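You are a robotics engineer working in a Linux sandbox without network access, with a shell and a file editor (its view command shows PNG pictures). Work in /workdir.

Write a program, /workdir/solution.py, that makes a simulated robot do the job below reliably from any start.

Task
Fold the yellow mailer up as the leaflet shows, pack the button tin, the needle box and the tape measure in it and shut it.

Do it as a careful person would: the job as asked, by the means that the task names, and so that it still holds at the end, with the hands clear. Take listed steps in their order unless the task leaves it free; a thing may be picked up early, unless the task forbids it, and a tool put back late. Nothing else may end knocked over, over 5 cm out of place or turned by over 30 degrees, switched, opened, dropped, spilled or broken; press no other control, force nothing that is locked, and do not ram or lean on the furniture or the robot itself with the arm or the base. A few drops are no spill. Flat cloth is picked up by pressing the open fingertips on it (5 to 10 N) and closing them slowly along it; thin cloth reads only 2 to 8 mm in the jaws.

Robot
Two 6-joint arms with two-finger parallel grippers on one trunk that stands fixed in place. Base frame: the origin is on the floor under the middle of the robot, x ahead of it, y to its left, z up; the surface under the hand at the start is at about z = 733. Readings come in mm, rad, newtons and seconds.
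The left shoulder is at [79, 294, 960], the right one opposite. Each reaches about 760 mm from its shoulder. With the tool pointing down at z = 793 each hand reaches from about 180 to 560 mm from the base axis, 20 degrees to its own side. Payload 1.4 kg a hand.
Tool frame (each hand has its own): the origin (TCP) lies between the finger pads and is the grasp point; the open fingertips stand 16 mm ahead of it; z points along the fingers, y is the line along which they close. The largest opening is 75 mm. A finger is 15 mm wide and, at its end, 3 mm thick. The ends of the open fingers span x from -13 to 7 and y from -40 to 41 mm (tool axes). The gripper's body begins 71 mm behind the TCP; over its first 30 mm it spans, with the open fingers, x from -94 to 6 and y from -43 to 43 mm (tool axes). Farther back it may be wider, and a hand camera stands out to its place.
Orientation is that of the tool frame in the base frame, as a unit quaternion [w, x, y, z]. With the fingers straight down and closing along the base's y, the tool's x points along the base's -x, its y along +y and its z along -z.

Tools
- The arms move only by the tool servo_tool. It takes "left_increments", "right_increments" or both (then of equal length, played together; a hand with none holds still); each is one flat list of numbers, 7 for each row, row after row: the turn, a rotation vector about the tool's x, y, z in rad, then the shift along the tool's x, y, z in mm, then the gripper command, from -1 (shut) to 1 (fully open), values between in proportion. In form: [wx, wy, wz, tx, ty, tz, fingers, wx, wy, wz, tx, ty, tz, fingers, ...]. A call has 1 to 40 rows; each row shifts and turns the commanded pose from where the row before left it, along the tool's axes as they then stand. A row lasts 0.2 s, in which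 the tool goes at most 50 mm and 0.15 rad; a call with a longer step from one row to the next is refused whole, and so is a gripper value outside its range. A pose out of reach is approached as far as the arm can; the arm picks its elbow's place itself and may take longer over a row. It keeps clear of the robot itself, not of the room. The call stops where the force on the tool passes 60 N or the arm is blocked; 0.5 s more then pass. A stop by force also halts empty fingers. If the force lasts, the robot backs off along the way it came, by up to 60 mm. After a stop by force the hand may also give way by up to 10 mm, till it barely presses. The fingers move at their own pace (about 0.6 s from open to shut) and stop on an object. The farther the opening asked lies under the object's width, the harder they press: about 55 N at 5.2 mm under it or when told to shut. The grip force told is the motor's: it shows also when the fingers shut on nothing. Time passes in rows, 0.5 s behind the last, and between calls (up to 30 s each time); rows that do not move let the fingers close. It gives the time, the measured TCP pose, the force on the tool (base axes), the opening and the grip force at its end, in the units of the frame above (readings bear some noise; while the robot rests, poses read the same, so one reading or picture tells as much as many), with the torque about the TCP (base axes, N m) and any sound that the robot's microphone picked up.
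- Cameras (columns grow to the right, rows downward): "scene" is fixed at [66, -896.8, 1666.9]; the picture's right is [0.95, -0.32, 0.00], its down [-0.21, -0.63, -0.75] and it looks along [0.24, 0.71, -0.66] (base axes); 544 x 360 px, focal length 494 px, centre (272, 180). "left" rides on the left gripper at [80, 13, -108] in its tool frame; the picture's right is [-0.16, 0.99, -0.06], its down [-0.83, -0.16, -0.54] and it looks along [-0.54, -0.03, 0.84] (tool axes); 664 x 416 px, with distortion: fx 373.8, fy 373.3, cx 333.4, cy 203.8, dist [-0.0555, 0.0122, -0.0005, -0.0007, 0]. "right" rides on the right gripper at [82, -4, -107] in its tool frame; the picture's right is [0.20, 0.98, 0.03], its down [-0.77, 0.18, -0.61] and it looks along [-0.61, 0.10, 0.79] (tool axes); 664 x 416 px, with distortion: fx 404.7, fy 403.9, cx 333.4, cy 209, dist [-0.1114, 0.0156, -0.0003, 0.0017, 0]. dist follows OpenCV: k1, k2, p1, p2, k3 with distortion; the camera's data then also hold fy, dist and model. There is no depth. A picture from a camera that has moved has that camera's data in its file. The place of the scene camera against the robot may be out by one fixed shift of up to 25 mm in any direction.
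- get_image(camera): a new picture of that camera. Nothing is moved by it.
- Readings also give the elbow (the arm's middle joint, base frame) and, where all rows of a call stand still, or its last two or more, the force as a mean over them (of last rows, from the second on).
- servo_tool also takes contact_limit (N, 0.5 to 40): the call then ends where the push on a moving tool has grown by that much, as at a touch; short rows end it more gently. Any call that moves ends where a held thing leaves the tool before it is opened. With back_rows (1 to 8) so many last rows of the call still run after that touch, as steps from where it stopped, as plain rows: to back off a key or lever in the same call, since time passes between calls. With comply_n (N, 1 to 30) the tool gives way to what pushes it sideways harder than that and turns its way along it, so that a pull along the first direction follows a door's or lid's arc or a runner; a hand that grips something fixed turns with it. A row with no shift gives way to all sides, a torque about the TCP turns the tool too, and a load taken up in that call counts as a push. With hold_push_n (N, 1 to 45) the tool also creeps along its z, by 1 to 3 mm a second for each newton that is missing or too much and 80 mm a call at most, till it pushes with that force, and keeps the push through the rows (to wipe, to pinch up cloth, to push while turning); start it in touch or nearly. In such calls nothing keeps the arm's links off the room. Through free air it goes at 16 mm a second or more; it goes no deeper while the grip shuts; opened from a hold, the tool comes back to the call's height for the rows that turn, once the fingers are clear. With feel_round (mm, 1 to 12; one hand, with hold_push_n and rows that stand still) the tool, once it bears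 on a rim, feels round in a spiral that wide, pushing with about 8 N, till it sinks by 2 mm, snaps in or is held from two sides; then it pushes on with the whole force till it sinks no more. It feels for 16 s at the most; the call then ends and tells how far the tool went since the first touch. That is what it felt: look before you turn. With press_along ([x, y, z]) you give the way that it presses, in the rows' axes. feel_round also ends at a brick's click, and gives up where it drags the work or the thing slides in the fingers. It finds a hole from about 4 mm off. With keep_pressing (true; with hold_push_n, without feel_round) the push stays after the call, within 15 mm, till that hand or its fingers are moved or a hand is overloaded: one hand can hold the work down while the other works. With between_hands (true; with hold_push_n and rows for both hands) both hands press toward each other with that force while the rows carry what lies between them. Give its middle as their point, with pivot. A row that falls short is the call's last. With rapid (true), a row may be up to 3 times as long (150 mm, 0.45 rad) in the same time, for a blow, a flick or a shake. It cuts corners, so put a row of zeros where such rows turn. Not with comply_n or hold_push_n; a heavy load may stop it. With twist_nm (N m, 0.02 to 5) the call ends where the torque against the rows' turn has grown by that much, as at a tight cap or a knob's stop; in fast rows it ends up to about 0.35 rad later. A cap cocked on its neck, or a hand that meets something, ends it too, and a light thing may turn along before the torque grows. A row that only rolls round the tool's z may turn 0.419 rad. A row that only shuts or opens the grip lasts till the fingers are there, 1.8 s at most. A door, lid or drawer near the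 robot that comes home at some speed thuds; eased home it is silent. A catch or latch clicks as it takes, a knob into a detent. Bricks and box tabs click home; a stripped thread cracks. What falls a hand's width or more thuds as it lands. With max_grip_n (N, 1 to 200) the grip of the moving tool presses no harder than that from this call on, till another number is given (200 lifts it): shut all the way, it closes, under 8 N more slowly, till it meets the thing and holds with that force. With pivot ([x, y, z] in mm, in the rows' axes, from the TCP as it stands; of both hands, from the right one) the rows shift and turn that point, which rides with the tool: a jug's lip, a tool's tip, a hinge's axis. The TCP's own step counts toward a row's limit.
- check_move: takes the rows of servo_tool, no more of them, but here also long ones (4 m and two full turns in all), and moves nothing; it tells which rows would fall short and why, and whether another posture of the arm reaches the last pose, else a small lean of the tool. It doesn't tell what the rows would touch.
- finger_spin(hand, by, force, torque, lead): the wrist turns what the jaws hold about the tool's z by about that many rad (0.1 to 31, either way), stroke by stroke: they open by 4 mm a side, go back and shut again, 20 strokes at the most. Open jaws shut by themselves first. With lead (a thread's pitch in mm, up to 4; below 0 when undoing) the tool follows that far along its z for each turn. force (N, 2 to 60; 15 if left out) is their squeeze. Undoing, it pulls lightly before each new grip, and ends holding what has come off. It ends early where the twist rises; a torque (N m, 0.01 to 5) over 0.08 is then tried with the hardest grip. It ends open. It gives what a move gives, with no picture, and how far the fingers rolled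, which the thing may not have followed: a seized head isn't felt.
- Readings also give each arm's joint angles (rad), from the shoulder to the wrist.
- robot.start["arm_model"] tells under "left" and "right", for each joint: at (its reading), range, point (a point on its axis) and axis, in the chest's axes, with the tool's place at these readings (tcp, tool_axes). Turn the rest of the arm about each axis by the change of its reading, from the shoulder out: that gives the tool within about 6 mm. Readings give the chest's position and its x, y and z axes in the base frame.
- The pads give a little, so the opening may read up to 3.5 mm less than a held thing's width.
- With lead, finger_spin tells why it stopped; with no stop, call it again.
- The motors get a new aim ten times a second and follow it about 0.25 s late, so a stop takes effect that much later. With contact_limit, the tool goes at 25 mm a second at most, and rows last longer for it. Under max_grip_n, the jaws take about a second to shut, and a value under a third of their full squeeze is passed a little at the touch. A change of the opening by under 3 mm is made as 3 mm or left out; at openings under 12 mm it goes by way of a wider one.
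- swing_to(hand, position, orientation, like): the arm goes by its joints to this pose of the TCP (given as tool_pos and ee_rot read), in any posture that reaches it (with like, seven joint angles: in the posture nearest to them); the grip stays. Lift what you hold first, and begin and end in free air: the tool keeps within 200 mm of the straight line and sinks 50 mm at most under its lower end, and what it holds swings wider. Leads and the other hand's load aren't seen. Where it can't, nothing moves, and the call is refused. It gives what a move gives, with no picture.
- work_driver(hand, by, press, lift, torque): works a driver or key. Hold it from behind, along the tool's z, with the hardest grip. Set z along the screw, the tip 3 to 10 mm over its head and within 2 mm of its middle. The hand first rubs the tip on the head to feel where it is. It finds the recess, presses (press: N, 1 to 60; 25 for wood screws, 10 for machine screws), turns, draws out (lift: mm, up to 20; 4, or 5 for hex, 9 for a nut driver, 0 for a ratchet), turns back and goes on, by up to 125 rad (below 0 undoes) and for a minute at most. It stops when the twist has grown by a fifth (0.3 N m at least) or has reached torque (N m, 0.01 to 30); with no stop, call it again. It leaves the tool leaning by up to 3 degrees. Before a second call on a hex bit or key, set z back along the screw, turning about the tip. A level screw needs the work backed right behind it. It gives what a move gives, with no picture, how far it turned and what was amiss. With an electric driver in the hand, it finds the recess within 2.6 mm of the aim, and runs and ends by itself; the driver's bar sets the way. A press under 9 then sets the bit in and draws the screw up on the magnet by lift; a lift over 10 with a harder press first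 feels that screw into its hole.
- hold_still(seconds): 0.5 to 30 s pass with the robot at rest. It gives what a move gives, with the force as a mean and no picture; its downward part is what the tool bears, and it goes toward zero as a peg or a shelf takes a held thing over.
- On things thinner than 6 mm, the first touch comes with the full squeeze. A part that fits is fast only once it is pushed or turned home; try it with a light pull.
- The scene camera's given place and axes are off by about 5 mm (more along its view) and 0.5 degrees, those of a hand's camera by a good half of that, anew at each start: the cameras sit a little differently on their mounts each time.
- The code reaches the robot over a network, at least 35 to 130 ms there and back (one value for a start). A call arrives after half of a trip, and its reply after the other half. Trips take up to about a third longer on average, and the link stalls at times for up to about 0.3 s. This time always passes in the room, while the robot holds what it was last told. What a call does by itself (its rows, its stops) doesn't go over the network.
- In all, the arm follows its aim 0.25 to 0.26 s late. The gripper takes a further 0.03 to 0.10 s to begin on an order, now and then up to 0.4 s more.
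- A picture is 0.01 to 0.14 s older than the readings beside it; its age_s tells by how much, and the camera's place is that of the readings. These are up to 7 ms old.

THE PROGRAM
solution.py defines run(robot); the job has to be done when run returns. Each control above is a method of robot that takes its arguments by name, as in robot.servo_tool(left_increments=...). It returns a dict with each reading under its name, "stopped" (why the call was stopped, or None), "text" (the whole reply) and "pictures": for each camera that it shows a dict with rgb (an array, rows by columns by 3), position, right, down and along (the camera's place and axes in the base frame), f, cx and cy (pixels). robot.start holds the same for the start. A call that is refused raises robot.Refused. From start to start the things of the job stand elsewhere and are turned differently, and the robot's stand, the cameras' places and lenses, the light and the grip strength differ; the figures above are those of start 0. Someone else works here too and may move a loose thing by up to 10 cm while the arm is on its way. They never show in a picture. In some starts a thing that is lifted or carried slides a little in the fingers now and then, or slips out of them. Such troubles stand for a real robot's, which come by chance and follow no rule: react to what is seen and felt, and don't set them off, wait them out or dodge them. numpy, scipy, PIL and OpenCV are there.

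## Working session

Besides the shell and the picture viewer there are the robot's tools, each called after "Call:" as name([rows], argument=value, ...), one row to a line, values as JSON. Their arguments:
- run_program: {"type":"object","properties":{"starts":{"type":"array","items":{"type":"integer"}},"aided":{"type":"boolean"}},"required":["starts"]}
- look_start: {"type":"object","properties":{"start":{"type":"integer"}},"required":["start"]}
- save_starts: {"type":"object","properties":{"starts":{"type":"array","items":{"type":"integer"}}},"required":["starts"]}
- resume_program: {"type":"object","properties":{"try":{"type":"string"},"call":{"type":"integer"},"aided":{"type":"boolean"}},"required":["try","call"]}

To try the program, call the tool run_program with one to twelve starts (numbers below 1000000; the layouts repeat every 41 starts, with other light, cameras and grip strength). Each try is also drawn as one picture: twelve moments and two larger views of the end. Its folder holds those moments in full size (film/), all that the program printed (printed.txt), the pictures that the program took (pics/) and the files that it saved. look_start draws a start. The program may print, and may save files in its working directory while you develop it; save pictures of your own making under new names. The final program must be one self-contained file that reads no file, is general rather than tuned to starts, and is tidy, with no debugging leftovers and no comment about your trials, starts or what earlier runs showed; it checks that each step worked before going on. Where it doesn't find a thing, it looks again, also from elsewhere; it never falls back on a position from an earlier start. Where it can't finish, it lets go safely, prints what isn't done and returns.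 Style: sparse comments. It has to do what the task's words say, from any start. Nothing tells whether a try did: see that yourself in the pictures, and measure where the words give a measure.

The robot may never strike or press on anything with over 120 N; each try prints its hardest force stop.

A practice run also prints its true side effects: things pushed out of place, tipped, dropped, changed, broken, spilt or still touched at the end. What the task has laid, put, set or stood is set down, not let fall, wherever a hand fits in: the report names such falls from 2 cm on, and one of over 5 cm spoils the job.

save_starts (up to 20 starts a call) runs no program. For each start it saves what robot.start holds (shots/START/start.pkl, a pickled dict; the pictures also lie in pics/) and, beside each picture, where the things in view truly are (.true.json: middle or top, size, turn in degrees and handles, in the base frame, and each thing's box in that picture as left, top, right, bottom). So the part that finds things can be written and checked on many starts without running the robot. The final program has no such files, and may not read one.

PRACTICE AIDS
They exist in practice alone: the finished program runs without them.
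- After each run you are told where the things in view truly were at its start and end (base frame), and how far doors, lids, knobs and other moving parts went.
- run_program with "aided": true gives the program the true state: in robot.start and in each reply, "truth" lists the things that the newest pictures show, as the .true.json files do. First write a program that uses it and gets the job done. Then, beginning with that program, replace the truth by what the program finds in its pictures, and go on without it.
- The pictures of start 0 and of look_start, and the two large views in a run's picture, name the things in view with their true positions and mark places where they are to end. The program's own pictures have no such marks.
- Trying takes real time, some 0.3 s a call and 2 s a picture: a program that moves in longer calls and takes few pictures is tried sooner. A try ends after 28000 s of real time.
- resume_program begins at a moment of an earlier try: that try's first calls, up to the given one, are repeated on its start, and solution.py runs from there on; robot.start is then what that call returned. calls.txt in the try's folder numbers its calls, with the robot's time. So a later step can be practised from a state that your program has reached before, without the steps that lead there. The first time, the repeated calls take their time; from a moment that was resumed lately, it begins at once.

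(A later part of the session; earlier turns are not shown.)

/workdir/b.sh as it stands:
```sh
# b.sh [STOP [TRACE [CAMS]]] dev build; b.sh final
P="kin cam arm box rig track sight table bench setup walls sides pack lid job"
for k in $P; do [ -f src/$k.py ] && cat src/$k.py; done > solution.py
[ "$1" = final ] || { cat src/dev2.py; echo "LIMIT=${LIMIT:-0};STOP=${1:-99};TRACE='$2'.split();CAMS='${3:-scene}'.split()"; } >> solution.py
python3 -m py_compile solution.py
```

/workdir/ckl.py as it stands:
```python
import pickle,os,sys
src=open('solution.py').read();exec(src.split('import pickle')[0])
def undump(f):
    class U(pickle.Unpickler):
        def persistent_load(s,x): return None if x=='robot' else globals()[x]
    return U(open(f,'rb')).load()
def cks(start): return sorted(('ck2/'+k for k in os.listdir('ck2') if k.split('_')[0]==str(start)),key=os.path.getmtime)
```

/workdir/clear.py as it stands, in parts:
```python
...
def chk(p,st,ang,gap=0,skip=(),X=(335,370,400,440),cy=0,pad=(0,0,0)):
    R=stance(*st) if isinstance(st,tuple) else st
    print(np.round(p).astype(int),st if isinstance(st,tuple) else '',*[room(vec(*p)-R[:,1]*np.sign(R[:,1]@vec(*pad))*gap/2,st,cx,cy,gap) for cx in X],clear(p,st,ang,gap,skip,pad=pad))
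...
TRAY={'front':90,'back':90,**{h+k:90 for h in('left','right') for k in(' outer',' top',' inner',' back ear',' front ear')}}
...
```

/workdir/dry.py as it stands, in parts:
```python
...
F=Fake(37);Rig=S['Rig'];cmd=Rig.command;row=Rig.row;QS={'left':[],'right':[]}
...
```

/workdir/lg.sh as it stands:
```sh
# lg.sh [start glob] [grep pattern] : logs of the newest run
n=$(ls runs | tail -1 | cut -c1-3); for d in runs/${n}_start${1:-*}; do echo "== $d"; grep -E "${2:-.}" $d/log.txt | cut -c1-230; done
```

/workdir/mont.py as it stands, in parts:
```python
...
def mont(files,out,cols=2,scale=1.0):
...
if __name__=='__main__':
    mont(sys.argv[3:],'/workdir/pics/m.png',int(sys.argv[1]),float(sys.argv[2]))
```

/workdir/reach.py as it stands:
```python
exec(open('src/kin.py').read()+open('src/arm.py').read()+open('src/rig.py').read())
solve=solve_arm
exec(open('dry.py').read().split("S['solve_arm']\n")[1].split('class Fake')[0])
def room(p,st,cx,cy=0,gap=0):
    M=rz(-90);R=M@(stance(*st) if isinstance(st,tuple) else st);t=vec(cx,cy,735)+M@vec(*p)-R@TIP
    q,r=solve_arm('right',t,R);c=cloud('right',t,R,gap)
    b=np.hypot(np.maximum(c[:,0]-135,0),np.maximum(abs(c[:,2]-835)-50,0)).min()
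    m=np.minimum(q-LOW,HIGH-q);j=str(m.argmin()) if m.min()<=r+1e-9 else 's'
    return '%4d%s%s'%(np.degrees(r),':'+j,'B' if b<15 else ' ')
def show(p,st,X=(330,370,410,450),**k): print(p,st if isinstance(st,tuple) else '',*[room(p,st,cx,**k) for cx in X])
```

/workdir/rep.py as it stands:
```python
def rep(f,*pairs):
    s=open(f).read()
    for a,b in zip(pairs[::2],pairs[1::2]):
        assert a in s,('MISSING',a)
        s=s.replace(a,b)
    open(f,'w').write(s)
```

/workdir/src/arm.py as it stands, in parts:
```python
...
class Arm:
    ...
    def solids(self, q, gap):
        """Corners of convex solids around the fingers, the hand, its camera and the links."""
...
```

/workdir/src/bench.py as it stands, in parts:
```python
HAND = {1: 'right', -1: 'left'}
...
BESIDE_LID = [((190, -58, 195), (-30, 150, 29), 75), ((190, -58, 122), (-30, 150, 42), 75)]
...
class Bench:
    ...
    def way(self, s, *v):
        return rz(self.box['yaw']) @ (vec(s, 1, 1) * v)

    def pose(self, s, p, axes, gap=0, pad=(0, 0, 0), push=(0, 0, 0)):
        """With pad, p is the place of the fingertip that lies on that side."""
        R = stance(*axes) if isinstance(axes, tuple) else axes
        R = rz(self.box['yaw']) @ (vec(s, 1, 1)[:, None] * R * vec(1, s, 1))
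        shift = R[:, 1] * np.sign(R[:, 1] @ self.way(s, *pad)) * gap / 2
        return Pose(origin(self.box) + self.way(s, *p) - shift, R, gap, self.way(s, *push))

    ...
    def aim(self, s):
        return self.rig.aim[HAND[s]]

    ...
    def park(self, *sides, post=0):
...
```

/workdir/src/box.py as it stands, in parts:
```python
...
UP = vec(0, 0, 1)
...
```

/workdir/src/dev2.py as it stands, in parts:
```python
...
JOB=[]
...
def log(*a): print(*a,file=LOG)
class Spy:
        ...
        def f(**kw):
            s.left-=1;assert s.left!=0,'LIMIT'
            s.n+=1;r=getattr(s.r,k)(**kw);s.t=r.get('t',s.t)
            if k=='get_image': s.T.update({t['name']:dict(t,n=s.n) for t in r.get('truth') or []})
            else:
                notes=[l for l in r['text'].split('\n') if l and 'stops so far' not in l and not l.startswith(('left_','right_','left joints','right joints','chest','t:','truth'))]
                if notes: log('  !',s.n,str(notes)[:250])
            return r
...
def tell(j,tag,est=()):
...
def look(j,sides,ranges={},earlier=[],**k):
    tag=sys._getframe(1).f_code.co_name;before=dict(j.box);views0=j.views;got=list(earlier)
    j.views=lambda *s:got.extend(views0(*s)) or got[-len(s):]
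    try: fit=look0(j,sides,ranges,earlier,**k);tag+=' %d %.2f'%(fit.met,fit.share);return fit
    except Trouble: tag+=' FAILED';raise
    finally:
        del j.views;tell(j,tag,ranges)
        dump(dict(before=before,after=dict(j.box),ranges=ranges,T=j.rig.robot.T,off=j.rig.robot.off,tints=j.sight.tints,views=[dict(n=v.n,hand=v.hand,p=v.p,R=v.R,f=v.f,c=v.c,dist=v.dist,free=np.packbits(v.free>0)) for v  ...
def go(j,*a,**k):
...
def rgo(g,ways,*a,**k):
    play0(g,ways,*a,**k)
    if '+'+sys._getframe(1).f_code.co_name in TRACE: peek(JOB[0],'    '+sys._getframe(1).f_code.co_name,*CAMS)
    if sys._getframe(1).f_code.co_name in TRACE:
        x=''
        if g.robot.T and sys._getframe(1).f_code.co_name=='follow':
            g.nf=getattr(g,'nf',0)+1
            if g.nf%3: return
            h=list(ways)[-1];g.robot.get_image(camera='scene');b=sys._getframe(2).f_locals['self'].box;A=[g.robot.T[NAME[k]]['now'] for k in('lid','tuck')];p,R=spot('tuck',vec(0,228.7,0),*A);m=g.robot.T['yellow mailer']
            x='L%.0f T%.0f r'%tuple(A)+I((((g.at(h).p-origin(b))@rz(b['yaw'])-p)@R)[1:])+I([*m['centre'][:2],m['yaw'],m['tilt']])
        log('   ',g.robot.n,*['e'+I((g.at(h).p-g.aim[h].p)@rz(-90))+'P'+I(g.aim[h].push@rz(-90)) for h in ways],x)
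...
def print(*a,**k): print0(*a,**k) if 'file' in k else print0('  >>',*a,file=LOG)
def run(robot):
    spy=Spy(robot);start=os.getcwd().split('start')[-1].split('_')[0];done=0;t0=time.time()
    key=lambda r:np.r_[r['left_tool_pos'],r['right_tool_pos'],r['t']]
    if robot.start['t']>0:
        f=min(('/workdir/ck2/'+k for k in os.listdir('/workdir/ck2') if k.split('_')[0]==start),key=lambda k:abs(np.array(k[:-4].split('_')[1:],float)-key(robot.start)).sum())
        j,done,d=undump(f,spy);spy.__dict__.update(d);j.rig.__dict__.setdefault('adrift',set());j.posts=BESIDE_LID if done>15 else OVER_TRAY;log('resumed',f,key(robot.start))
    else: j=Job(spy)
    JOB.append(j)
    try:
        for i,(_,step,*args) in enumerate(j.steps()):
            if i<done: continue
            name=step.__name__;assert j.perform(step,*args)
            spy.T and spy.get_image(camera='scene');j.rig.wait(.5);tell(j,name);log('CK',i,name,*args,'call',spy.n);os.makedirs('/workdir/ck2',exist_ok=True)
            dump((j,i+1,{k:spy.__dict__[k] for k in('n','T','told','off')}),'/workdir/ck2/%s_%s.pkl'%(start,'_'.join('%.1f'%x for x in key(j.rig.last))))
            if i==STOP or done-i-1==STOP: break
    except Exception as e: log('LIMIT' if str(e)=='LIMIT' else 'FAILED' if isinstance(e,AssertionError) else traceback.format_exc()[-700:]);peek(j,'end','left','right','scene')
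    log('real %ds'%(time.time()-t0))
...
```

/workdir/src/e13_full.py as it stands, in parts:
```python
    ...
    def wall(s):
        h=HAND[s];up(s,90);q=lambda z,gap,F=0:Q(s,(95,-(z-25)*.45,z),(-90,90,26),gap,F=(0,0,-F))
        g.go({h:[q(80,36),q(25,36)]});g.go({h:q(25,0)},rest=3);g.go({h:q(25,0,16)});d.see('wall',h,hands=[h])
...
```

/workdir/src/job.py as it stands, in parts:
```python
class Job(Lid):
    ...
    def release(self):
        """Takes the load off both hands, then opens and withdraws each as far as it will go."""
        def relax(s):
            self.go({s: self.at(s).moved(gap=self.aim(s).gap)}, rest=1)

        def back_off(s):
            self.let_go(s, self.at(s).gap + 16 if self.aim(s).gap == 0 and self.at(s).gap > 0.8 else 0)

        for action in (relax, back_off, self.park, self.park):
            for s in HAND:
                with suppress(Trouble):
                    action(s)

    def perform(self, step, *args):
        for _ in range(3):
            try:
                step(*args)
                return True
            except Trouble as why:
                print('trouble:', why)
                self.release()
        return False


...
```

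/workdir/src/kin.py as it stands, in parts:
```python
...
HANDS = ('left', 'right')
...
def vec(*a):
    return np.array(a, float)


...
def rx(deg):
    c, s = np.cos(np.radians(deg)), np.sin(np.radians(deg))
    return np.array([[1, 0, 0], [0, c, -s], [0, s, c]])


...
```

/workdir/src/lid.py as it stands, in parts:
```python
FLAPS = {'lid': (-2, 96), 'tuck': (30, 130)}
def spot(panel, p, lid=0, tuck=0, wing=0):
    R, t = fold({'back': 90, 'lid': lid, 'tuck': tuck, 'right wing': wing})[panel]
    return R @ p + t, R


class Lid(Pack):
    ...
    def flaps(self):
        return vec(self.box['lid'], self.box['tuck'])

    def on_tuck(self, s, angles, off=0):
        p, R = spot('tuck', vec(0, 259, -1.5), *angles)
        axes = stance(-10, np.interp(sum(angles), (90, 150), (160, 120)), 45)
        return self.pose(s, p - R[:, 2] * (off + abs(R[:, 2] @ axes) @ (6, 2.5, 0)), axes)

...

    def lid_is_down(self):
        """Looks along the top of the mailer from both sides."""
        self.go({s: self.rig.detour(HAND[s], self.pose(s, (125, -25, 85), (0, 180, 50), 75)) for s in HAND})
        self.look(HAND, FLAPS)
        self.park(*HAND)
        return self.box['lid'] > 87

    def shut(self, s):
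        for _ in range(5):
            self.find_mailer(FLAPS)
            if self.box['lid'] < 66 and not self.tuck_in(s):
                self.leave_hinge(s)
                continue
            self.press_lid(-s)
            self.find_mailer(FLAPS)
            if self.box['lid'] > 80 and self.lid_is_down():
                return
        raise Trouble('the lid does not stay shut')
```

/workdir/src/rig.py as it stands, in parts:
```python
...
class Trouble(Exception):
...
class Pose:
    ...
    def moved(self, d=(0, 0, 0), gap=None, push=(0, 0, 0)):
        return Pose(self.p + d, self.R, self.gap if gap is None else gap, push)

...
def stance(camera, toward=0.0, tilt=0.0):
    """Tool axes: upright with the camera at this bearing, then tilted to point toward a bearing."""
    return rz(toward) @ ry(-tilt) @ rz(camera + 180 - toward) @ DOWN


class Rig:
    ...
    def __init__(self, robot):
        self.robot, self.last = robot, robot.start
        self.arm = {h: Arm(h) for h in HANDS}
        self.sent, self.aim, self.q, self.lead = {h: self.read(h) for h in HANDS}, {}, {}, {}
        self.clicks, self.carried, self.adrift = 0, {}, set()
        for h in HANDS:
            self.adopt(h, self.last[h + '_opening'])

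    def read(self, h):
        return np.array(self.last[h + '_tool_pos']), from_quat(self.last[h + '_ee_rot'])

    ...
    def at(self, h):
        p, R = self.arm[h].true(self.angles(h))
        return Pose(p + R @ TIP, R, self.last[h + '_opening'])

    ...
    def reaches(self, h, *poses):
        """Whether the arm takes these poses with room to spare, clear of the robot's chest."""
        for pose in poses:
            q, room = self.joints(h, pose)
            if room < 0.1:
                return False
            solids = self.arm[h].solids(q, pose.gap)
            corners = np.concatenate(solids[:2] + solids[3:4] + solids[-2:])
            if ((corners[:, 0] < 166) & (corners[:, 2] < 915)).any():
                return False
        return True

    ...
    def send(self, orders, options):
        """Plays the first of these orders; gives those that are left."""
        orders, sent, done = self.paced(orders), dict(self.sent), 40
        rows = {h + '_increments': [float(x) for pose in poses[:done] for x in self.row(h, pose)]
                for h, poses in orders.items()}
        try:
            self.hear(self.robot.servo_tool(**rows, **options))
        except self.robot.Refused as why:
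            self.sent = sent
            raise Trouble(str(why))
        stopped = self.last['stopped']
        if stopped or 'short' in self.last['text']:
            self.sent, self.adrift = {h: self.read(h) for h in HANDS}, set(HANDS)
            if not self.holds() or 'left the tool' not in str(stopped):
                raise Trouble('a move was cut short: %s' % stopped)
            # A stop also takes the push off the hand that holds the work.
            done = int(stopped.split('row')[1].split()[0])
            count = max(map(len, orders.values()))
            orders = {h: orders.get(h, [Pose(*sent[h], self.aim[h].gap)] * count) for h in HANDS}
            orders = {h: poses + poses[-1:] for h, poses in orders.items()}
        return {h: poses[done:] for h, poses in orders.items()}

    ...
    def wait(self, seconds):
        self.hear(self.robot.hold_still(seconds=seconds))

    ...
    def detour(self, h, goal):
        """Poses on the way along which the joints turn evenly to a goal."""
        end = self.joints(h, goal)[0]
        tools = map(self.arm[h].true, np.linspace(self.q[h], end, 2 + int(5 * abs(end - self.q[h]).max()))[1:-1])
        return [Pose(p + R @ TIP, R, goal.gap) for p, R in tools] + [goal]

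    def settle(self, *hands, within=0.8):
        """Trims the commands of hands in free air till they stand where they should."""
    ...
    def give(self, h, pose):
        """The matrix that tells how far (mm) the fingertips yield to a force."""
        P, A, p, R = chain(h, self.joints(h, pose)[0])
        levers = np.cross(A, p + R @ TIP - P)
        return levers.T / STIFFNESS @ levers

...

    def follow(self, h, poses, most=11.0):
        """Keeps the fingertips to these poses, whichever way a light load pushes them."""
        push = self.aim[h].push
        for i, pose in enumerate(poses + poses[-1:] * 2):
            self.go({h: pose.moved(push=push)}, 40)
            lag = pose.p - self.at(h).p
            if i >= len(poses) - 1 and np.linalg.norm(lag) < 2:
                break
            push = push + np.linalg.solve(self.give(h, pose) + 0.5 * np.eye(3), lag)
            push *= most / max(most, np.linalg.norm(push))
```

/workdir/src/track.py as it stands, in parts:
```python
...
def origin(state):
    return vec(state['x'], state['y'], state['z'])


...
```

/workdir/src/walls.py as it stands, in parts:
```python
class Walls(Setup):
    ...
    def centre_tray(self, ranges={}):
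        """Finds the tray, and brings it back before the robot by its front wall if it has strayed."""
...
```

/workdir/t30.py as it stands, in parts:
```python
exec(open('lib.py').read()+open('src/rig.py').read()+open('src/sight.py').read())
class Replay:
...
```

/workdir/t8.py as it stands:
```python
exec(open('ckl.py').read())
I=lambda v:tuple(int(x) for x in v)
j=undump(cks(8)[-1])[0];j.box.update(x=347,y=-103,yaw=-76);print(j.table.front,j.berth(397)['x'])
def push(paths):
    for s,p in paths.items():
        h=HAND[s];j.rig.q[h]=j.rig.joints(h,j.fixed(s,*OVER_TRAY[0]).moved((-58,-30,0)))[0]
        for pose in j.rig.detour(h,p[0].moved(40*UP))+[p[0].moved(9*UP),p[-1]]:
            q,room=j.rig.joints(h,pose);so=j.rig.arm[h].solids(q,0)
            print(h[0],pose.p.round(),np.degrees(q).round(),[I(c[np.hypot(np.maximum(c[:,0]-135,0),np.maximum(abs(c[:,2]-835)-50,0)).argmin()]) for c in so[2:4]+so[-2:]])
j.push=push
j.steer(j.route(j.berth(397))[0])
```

```bash
cd /workdir && python3 - <<'E'
from rep import rep
rep('src/rig.py',"self.clicks, self.carried, self.adrift = 0, {}, set()","self.clicks, self.carried, self.adrift, self.chest = 0, {}, set(), 166",
"np.concatenate(solids[:2] + solids[3:4] + solids[-2:])","np.concatenate([*solids[:2], solids[2] + (16, 0, 0), solids[3], *solids[-2:]])",
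"corners[:, 0] < 166","corners[:, 0] < self.chest",
'''set(HANDS)
            if not''','''set(HANDS)
            self.chest += 10 * ("robot's body" in self.last['text'])
            if not''')
rep('src/dev2.py',"setdefault('adrift',set());","setdefault('adrift',set());j.rig.__dict__.setdefault('chest',166);")
E
sh b.sh; python3 t8.py | tail -3; grep -A14 "^CK 17" runs/100_start2/log.txt | cut -c1-190
```

```text
196 347.0
CK 17 crease_tuck 1 call 831
 839 1277s look_round 1860 0.86: lid=-1~-2 tuck=59~61 box(409,1,-91) err(1,0,0)
 886 1325s tuck_in 209 0.96: lid=62~61 tuck=59~60 box(417,4,-94) err(3,2,1) r e(4,5,-5) P(0,-6,-4) g54 l e(-2,-1,-2) P(1,8,-5) g0
 897 1339s look_round 752 0.68: lid=35~53 tuck=59~103 box(347,97,-99) err(6,-2,-2)
 931 1382s tuck_in FAILED: lid=18~58 tuck=83~115 box(347,97,-99) err(66,-5,-7) tilt8 r e(13,-27,-26) P(0,-5,-5) g54 l e(1,0,0) P(0,1,-2) g0
  >> trouble: the mailer is not as expected
 950 1406s look_round 1323 0.88: lid=27~25 tuck=50~49 box(341,109,-116) err(3,-1,0)
 984 1450s tuck_in 217 0.72: lid=46~46 tuck=128~129 box(335,110,-121) err(2,1,0) r e(2,-6,-1) P(0,-6,-4) g54 l e(1,-2,-2) P(-1,6,-1) g0
 994 1461s tuck_in 181 0.70: lid=49~49 tuck=121~114 box(331,110,-123) err(0,0,-1) r e(-3,-3,4) P(0,-5,-5) g54 l e(-1,1,-1) P(0,2,0) g0
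1000 1468s tuck_in 187 0.59: lid=52~53 tuck=124~119 box(325,114,-123) err(3,3,0) r e(-2,-5,4) P(0,-6,-6) g54 l e(1,-1,-1) P(0,3,0) g0
1008 1477s tuck_in 196 0.74: lid=56~56 tuck=124~120 box(319,118,-123) err(3,3,0) r e(-1,-6,3) P(0,-6,-7) g54 l e(1,-2,-2) P(-1,2,1) g0
  ! 1009 ["right hand out of reach, approached as far as the arm can: row 1 (row 1: the arm would meet the robot's body; short by 4.0 mm and 0.017 rad)"]
  >> trouble: a move was cut short: None
  ! 1013 ["right hand out of reach, approached as far as the arm can: row 3 (row 3: the arm would meet the robot's body; short by 16.0 mm and 0.0 rad)"]
1028 1500s look_round FAILED: lid=35~56 tuck=72~120 box(319,118,-123) err(78,-41,-13) r e(8,-4,-7) P(0,0,0) g75 l e(-1,10,16) P(0,0,0) g75
  File "/workdir/t8.py", line 11, in <module>
    j.steer(j.route(j.berth(397))[0])
    ~~~~~~~^^^^^^^^^^^^^^^^^^^^^^^^^^
  File "<string>", line 1128, in steer
  File "<string>", line 1128, in <genexpr>
  File "<string>", line 1102, in track
  File "<string>", line 1102, in <genexpr>
  File "<string>", line 321, in reaches
AttributeError: 'Rig' object has no attribute 'chest'
```

```bash
cd /workdir
cp src/lid.py src/lid_old.py; sed -i "s/j.box.update(x=347/j.rig.chest=166;j.box.update(x=347/" t8.py; python3 t8.py | tail -2; cat > t9.py <<'E'
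exec(open('clear.py').read())
def ridge(lid,tuck,r=31,x=0,lean=28):
    tilt=np.interp(lid+tuck/2,(80,125),(0,25));p,R=spot('tuck',vec(x,228.7+r,-1.5),lid,tuck);q,S=spot('lid',vec(0,228.7,-1.5),lid)
    gap=(q-p)@S[:,2]/(rx(tilt)[:,1]@S[:,2])+np.interp(lid+tuck,(95,125),(10,0))
    return p+(0,0,2),rx(tilt)@stance(0,180,lean),gap
A=lambda L,T:{**TRAY,'lid':L,'tuck':T,'right wing':85,'left wing':85}
P=((0,59),(15,78),(28,84),(42,86),(46,100),(55,116),(72,113))
if __name__=='__main__':
  for L,T in P:
    p,R,g=ridge(L,T);print(L,T,round(g),end=' ');chk(p,R,A(L,T),g,X=(390,405,430),pad=(0,-1,0))
  for st in ((-90,188,65),(-80,188,62),(-70,190,60),(-56,190,57),(-30,195,55),(0,200,50)):
    chk((0,66,42),st,A(0,59),0,X=(390,405,430))
E
python3 t9.py
```

```text
l [380.  80. 743.] [34. 49. 87. 45. 91.  2.] [(335, 26, 857), (286, 126, 865), (375, 61, 927), (371, 55, 868)]
l [407. 149. 734.] [23. 48. 90. 42. 91.  2.] [(373, 87, 848), (306, 176, 856), (406, 137, 917), (403, 131, 859)]
0 59 37 [  0  33 190]    25:3    19:s     7:s  {'tuck/fin': -1}
15 78 43 [  0  -2 169]    35:3    33:3    27:s  {'tuck/fin': 0}
28 84 41 [  0 -24 150]    42:3    40:3    37:3  {'lid/fin': 3, 'tuck/fin': 0}
42 86 42 [  0 -43 126]    53:3    51:3    48:3  {'lid/fin': 0, 'tuck/fin': 0}
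46 100 40 [  0 -42 113]    62:3    61:3    58:3  {'lid/fin': 0, 'tuck/fin': 0}
55 116 37 [  0 -41  94]    56:2    59:2    64:2  {'lid/fin': 0, 'tuck/fin': -1}
72 113 45 [  0 -49  63]    47:2    50:2    55:2  {'front/fin': 8, 'lid/fin': 1, 'tuck/fin': -1}
[ 0 66 42] (-90, 188, 65)   24:4    24:4    18:s  {'back/fin': -1, 'back/body': 7, 'lid/fin': 2, 'right outer/body': 6, 'right back ear/body': 7}
[ 0 66 42] (-80, 188, 62)   27:4    27:4    18:s  {'back/fin': 0, 'lid/fin': 1, 'lid/body': 6}
[ 0 66 42] (-70, 190, 60)   29:4    27:s    13:s  {'back/fin': 0, 'lid/fin': 1, 'lid/body': 2, 'right wing/body': 8}
[ 0 66 42] (-56, 190, 57)   32:4    28:s    14:s  {'back/fin': -1, 'lid/fin': -2, 'lid/body': -5, 'right wing/body': 2}
[ 0 66 42] (-30, 195, 55)   30:s    21:s     7:s  {'back/fin': 0, 'lid/fin': -2, 'lid/body': -8, 'right wing/body': -2}
[ 0 66 42] (0, 200, 50)   28:s    19:s     5:s  {'back/fin': 2, 'lid/fin': -2, 'lid/body': -10, 'lid/wrist': 7, 'tuck/body': -3, 'right wing/body': -5}
```

```bash
cd /workdir && python3 - <<'E'
from rep import rep
s=open('src/rig.py').read();a=s.index('    def follow')
open('src/rig.py','w').write(s[:a]+'''    def follow(self, ways, most=11.0):
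        """Keeps the fingertips to these poses, whichever way a light load pushes them."""
        push, count = {h: self.aim[h].push for h in ways}, max(map(len, ways.values()))
        for i in range(count + 2):
            self.go({h: way[min(i, len(way) - 1)].moved(push=push[h]) for h, way in ways.items()}, 40)
            lags = {h: self.aim[h].p - self.at(h).p for h in ways}
            if i >= count - 1 and max(map(np.linalg.norm, lags.values())) < 2:
                break
            for h, lag in lags.items():
                push[h] = push[h] + np.linalg.solve(self.give(h, self.aim[h]) + 0.5 * np.eye(3), lag)
                push[h] *= most / max(most, np.linalg.norm(push[h]))
''')
s=open('src/lid.py').read();a=s.index('    def on_tuck');b=s.index('    def lid_is_down');c=s.index('    def shut')
open('src/lid.py','w').write(s[:a]+'''    def on_ridge(self, s, lid, tuck):
        """One fingertip on the tuck and the other on the lid, astride the crease between them."""
        p = spot('tuck', vec(0, 261, -1.5), lid, tuck)[0]
        _, y, z = spot('lid', vec(0, 193, -1.5), lid)[0] - p
        lean = rx(np.clip(np.degrees(np.arctan2(z, y)), 0, 30))
        return self.pose(s, p + 2 * UP, lean @ stance(0, 180, 35), min(np.hypot(y, z), 46), (0, -1, 0))

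    def on_lid(self, s, lid, lean=0, gap=66, force=0):
        p = spot('lid', vec(0, 193, -1.5), lid)[0]
        return self.pose(s, p + 2 * UP, rx(lean) @ stance(0, 180, 35), gap, (0, 1, 0), (0, 0, -force))

    def behind(self, s, x=0, off=0):
        return self.pose(s, (x, 66.5 + off, 42 + x / 5), (-80, 188, 62))

    def tuck_in(self, s):
        """This hand bends the tuck in and lowers the lid, while the other backs the mailer."""
        def steer(*stages):
            steps = [step for a, b in zip(passed[-1:] + list(stages), stages)
                     for step in np.linspace(a, b, 2 + int(abs((b - a) / (3, 5)).max()))[1:]]
            self.rig.follow({HAND[s]: [self.on_ridge(s, *step) for step in steps], HAND[-s]: [self.behind(-s)]})
            self.box.update(lid=steps[-1][0], tuck=steps[-1][1])
            passed.extend(stages)

        passed = [self.flaps()]
        lid, near, entry = max(0, self.box['lid']), self.on_ridge(s, *passed[0]), self.behind(-s, 130, 22)
        self.go({-s: [*self.rig.detour(HAND[-s], entry), self.behind(-s, 0, 12), self.behind(-s, 0, 1)]})
        self.go({s: [*self.rig.detour(HAND[s], near.moved(self.way(s, 120, 0, 22))), near.moved(22 * UP)]})
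        self.go({s: near.moved(5 * UP)}, 60)
        self.rig.settle(*HANDS)
        steer(vec(lid + 15, 78), vec(np.clip(lid + 28, 42, 54), 88), vec(57, 116))
        self.look(HAND, {'lid': (40, 80), 'tuck': (55, 140)})
        inside = self.box['tuck'] > 95
        if inside:
            steer(vec(72, 113))
            self.go({s: [self.on_lid(s, 74, 16, 48, 3), self.on_lid(s, 77, 5, force=3)], -s: self.behind(-s)}, 20)
        else:
            self.go({s: [self.on_ridge(s, *stage).moved(6 * UP) for stage in passed[::-1]] + [near.moved(25 * UP)],
                     -s: self.behind(-s)}, 50)
        return inside

    def press_lid(self, s):
        self.go({s: [self.on_lid(s, 88, force=4), self.on_lid(s, 90, force=14)]}, 40, rest=3)
        self.rig.wait(6)
        self.go({s: [self.on_lid(s, 88), self.on_lid(s, 88).moved(50 * UP)]}, 60)
        self.box.update(lid=90, tuck=90)

'''+s[b:c]+'''    def shut(self, s):
        for _ in range(5):
            self.centre_tray(FLAPS)
            if self.box['lid'] > 80 and self.lid_is_down():
                return
            if self.box['lid'] > 66:
                self.go({s: [self.on_lid(s, 66).moved(self.way(s, x, 0, 25)) for x in (120, 0)]})
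                self.press_lid(s)
                continue
            if self.tuck_in(s):
                self.press_lid(s)
            self.go({s: self.aim(s).moved(self.way(s, 120, 0, 0)), -s: [self.behind(-s, 0, 12), self.behind(-s, 130, 22)]})
        raise Trouble('the lid does not stay shut')
''')
rep('src/dev2.py',"h=list(ways)[-1]","h=list(ways)[0]","b=sys._getframe(2).f_locals['self'].box","b=JOB[0].box","g.nf%3","g.nf%2","(g.at(h).p-origin(b))","(g.at(h).p-g.at(h).R[:,1]*np.sign(g.at(h).R[0,1])*g.at(h).gap/2-origin(b))")
E
cat d5.py; sh b.sh; cat > d6.py <<'E'
exec(open('d1.py').read());j.table.front=200;j.posts=BESIDE_LID;j.box.update(tuck=59);j.park(1,-1);F.w={}
j.look=lambda *a,**k:F.tell(sys._getframe(1).f_code.co_name);j.centre_tray=j.find_mailer
j.shut(1)
E
for x in 392 405 420; do python3 dry.py $x "$(cat d6.py)" | cut -c1-400; done; python3 - <<'E'
exec(open('t9.py').read().split('if __name')[0])
for L in (30,50,70,90): chk((0,66.5,42),(-80,188,62),A(L,100),0,X=(405,))
E
```

```text
exec(open('d1.py').read());j.table.front=float(sys.argv[1])-110
j.box.update({'front':90,'back':90,**{h+k:90 for h in('left','right') for k in(' outer',' top',' inner',' back ear',' front ear')}})
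j.rig.wait=lambda t:t==5 and step.__name__=='fold_wing' and j.box.update({HAND[args[0]]+' wing':88})
j.look=lambda *a,**k:0;g0=j.grip;j.grip=lambda *a,**k:g0(*a,**k)+3
go0=j.rig.go
def go(*a,**k):
    go0(*a,**k);f=sys._getframe(2)
    if F.w: F.tell('%s+%d'%(f.f_code.co_name,f.f_lineno-f.f_code.co_firstlineno))
j.rig.go=go
for _,step,*args in j.steps()[15:]:
    print('\n<%s>'%step.__name__,end=' ');step(*args)
look_round ; tuck_in ; look_round ; lid_is_down ; end ; 
look_round ; tuck_in ; look_round ; lid_is_down ; end ; 
look_round ; tuck_in {'lroom': 0.07}; look_round {'lroom': 0.07}; look_round ; lid_is_down ; end ; 
[ 0 66 42] (-80, 188, 62)   27:4  {'back/fin': 0, 'lid/fin': 2}
[ 0 66 42] (-80, 188, 62)   27:4  {'back/fin': 0, 'lid/fin': 2}
[ 0 66 42] (-80, 188, 62)   27:4  {'back/fin': 0, 'lid/fin': 2}
[ 0 66 42] (-80, 188, 62)   27:4  {'back/fin': 0, 'lid/fin': 2}
```

```bash
cd /workdir && sed -i 's/130, 22)/125, 14)/g' src/lid.py; LIMIT=150 sh b.sh -1 "follow tuck_in press_lid" "right left scene"
```

```text
(no output)
```

Call:
resume_program(try="100_start2", call=831, aided=true)

```text
start 2: the program ran to its end; ended at 1374 s after 107 calls; force stops 0; side effects: none; picture: runs/106_start2/film.png
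truly, at the start (base frame, mm): yellow mailer middle [437.0, -53.0, 734.0], turned 151.0 degrees; button tin middle [419.0, -336.0, 743.0], turned -101.0 degrees; yellow mailer inside top [435.0, -57.0, 735.0], turned 151.0 degrees; needle box middle [426.0, 322.0, 742.0], turned 106.0 degrees; tape measure middle [273.0, 272.0, 742.0], turned -146.0 degrees; yellow mailer right back ear middle [289.0, -69.0, 734.0], turned to 0.0 degrees (shut 90.0, open 0.0); yellow mailer right lid wing middle [259.0, -152.0, 734.0], turned to 0.0 degrees (shut 90.0, open 0.0); yellow mailer back wall middle [394.0, -129.0, 734.0], turned to -0.0 degrees (shut 90.0, open 0.0); yellow mailer lid middle [353.0, -203.0, 734.0], turned to -0.0 degrees (shut 90.0, open 0.0); yellow mailer right outer wall middle [327.0, 8.0, 734.0], turned to -0.0 degrees (shut 90.0, open 0.0); yellow mailer right wall top middle [300.0, 23.0, 734.0], turned to 0.0 degrees (shut 90.0, open 0.0); yellow mailer right inner wall middle [273.0, 38.0, 734.0], turned to 0.0 degrees (shut 90.0, open 0.0); yellow mailer right front ear middle [373.0, 80.0, 734.0], turned to -0.0 degrees (shut 90.0, open 0.0); yellow mailer tuck flap middle [313.0, -274.0, 734.0], turned to -0.0 degrees (shut 90.0, open 0.0); yellow mailer left lid wing middle [446.0, -257.0, 734.0], turned to 0.0 degrees (shut 90.0, open 0.0); yellow mailer left back ear middle [501.0, -187.0, 734.0], turned to 0.0 degrees (shut 90.0, open 0.0)
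truly, at the end (base frame, mm): yellow mailer middle [401.0, 3.0, 734.0], turned -89.0 degrees; yellow mailer left wall top middle [398.0, 98.0, 789.0], turned to 82.4 degrees (shut 90.0, open 0.0); yellow mailer right wall top middle [403.0, -92.0, 789.0], turned to 91.8 degrees (shut 90.0, open 0.0); yellow mailer left outer wall middle [398.0, 102.0, 762.0], turned to 89.5 degrees (shut 90.0, open 0.0); yellow mailer right outer wall middle [403.0, -95.0, 762.0], turned to 89.5 degrees (shut 90.0, open 0.0); yellow mailer left inner wall middle [398.0, 94.0, 763.0], turned to 96.8 degrees (shut 90.0, open 0.0); yellow mailer right lid wing middle [403.0, -84.0, 766.0], turned to 88.9 degrees (shut 90.0, open 0.0); yellow mailer right inner wall middle [403.0, -88.0, 762.0], turned to 87.4 degrees (shut 90.0, open 0.0); yellow mailer lid middle [401.0, 3.0, 787.0], turned to 91.3 degrees (shut 90.0, open 0.0); yellow mailer front wall middle [341.0, 2.0, 761.0], turned to 89.4 degrees (shut 90.0, open 0.0); yellow mailer tuck flap middle [344.0, 2.0, 760.0], turned to 88.3 degrees (shut 90.0, open 0.0); yellow mailer back wall middle [459.0, 5.0, 762.0], turned to 91.0 degrees (shut 90.0, open 0.0)
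truly, parts that move: yellow mailer right back ear turns from 90 (shut) to 0 (open) degrees: 0 at the start, 0 to 150 on the way, 89.5 at the end; yellow mailer right lid wing turns from 90 (shut) to 0 (open) degrees: 0 at the start, 0 to 148.4 on the way, 88.9 at the end; yellow mailer back wall turns from 90 (shut) to 0 (open) degrees: -0 at the start, -0 to 91.4 on the way, 91 at the end; yellow mailer lid turns from 90 (shut) to 0 (open) degrees: -0 at the start, -2.5 to 91.3 on the way, 91.3 at the end; yellow mailer right outer wall turns from 90 (shut) to 0 (open) degrees: -0 at the start, -0 to 90.9 on the way, 89.5 at the end; yellow mailer right wall top turns from 90 (shut) to 0 (open) degrees: 0 at the start, 0 to 98 on the way, 91.8 at the end; yellow mailer right inner wall turns from 90 (shut) to 0 (open) degrees: 0 at the start, 0 to 108.7 on the way, 87.4 at the end; yellow mailer right front ear turns from 90 (shut) to 0 (open) degrees: -0 at the start, -1.6 to 161.4 on the way, 89.5 at the end
```

```bash
cd /workdir; sh lg.sh | cut -c1-150 | head -60
```

```text
== runs/106_start2
resumed /workdir/ck2/2_347.4_203.2_939.1_357.1_-195.0_943.7_1273.2.pkl [ 347.2  203.3  939.   357.3 -194.9  943.6 1273.2]
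 839 1277s look_round 1865 0.86: lid=~-2 tuck=59~61 box(409,1,-91) err(1,0,0)
 843 1288s   tuck_in+11: b=89 err(2,0,0)
 847 1292s   tuck_in+12: err(2,0,0)
 851 1293s   tuck_in+13: err(2,0,0)
    858 e(-1,2,3)P(0,0,-1) e(0,-2,-2)P(0,0,1) L2 T67 r(35,-5)(401,4,-90,0)
    861 e(-1,1,1)P(0,0,-2) e(1,-1,0)P(-1,1,1) L7 T76 r(37,-4)(401,4,-90,0)
    864 e(-1,1,2)P(0,0,-2) e(0,0,2)P(-1,1,1) L12 T81 r(38,-4)(401,4,-90,0)
    867 e(-1,0,1)P(0,0,-3) e(2,-1,2)P(-1,1,0) L17 T86 r(38,-6)(400,4,-90,0)
    870 e(-1,-2,0)P(0,0,-3) e(-1,0,-1)P(-1,1,1) L24 T89 r(36,-7)(400,4,-90,0)
    873 e(1,-3,-2)P(0,0,-3) e(0,2,2)P(-1,1,1) L31 T89 r(34,-6)(402,3,-90,0)
    876 e(2,0,0)P(0,1,-3) e(-1,0,1)P(-1,0,0) L37 T89 r(31,-5)(405,2,-90,0)
    879 e(1,-1,-1)P(0,1,-2) e(0,1,1)P(0,0,0) L42 T89 r(32,-4)(406,3,-90,0)
    882 e(-2,-1,0)P(0,1,-3) e(1,2,0)P(-1,0,0) L49 T91 r(26,-1)(408,7,-90,0)
    885 e(0,-5,-2)P(0,1,-2) e(-1,2,-2)P(-1,-1,0) L57 T94 r(25,-1)(408,5,-89,0)
    888 e(3,-6,-5)P(0,3,-2) e(-1,5,2)P(-1,-2,1) L64 T99 r(23,2)(411,4,-87,0)
    891 e(3,-5,-6)P(0,5,-1) e(-2,5,2)P(0,-4,0) L63 T101 r(24,2)(411,4,-87,0)
 894 1320s tuck_in 142 0.71: b=91 lid=63~68 tuck=102~104 box(410,1,-89) err(-5,-2,0) r e(2,-5,-5) P(0,5,-1) g38 l e(-2,6,2) P(0,-4,0) g0
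    897 e(-1,-2,-2)P(0,5,-1) e(-2,5,2)P(0,-5,0) L66 T108 r(25,1)(411,5,-87,0)
    900 e(2,-2,-4)P(1,5,-1) e(-2,3,2)P(1,-6,-1) L71 T113 r(25,-1)(409,4,-86,0)
    903 e(3,-1,-2)P(1,5,1) e(0,0,0)P(3,-7,-2) L76 T117 r(25,-4)(406,3,-87,0)
    906 e(2,-2,-3)P(0,5,1) e(1,-1,0)P(2,-7,-2) L76 T118 r(25,-5)(405,3,-87,0)
 910 1332s   tuck_in+20: lid=78 tuck=99 RW=88 err(4,-1,1) r e(-1,5,-2) P(0,0,-3) g66
 914 1334s   press_lid+1: lid=91 tuck=88 err(4,-1,1) r e(0,5,0) P(0,0,-14) g66
 919 1343s   press_lid+3: err(4,-1,1)
 929 1355s look_round 1613 0.80: lid=91~86 tuck=88~86 box(405,2,-89) err(0,2,0)
 933 1364s lid_is_down 494 0.74: lid=91~89 tuck=88~75 box(404,-2,-89) err(-1,-2,0)
 938 1373s shut: box(404,-2,-89) err(-1,-2,0)
CK 18 shut 1 call 938
real 169s
```

```bash
cd /workdir; python3 - <<'E'
from rep import rep
rep('src/lid.py',"vec(np.clip(lid + 28, 42, 54), 88), vec(57, 116))","vec(np.clip(lid + 28, 40, 52), 88), vec(53, 116))","{'lid': (40, 80)","{'lid': (35, 80)")
rep('src/rig.py',"range(count + 2)","range(count + 4)")
rep('src/job.py',"            except Trouble as why:\n                print('trouble:', why)","            except Exception as why:\n                print('trouble:', why)","with suppress(Trouble)","with suppress(Exception)")
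from mont import mont
import glob
print(sorted(glob.glob('runs/106_start2/film/*'))[-3:])
mont(sorted(glob.glob('runs/106_start2/pics/*.png'),key=lambda f:int(f.split('/')[-1].split('_')[0]))[-3:],'pics/m.png',3,.62)
E
cat >> src/dev2.py <<'E'
perform0=Job.perform
def perform(j,step,*a):
    def loud(*a):
        try: step(*a)
        except Trouble: raise
        except Exception as e:
            if str(e)=='LIMIT': raise SystemExit('LIMIT')
            log(traceback.format_exc()[-500:]);raise
    return perform0(j,loud,*a)
Job.perform=perform
E
sed -i "s/    except Exception as e: log('LIMIT'/    except (Exception,SystemExit) as e: log('LIMIT'/" src/dev2.py; sh b.sh; python3 dry.py 397 | cut -c1-300; python3 dry.py 418 "$(cat d6.py)"
```

```text
['runs/106_start2/film/09_1327s.png', 'runs/106_start2/film/10_1335s.png', 'runs/106_start2/film/11_1374s.png']
<crease_back_ear> <crease_back_ear> <raise_back> <start_front> <raise_front> <sweep_front_ear> <sweep_front_ear> <fold_side> <fold_side> end ; 
look_round ; tuck_in ; look_round ; lid_is_down ; end ; 
```

View /workdir/pics/m.png

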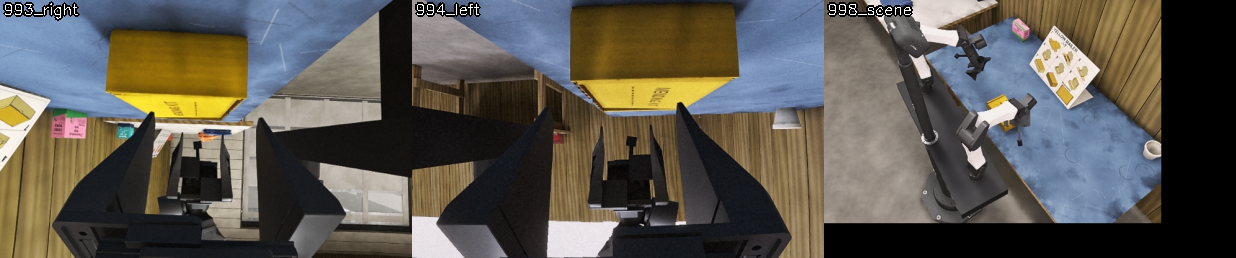

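```bash
cd /workdir && sh b.sh && wc solution.py src/*.py && ls runs | tail -5
```

```text
  1998  12135  97761 solution.py
    58    515   2981 src/arm.py
   151    905   6973 src/bench.py
    44    315   2203 src/box.py
    58    409   2875 src/cam.py
    56    181   3849 src/dev.py
   132    464   7893 src/dev2.py
    37     83   1804 src/e1.py
    29     82   1918 src/e10.py
    15     34    867 src/e11.py
    58    111   2938 src/e12.py
   218    398  12694 src/e13.py
   218    398  12694 src/e13_full.py
    13     41   1112 src/e14.py
    24     59   1213 src/e2.py
    13     29    534 src/e3.py
    13     25    509 src/e4.py
    27     46   1114 src/e5.py
    17     31    798 src/e6.py
    17     30    835 src/e7.py
    16     38    815 src/e8.py
    50    104   2438 src/e9.py
    45    204   1864 src/job.py
     7     26    362 src/job0.py
    87    460   2824 src/kin.py
   157    846   7366 src/lid.py
   171    900   7698 src/lid_old.py
    49    293   2347 src/pack.py
   212   1284  10139 src/rig.py
    30     87   1563 src/rig0.py
   280   1757  14620 src/setup.py
   136    798   6238 src/sides.py
   126    798   6476 src/sight.py
   118    825   6068 src/table.py
   166   1188   8434 src/track.py
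   178   1073   8406 src/walls.py
  5024  26972 251223 total
102_start0
103_start0
104_start0
105_start0
106_start2
```

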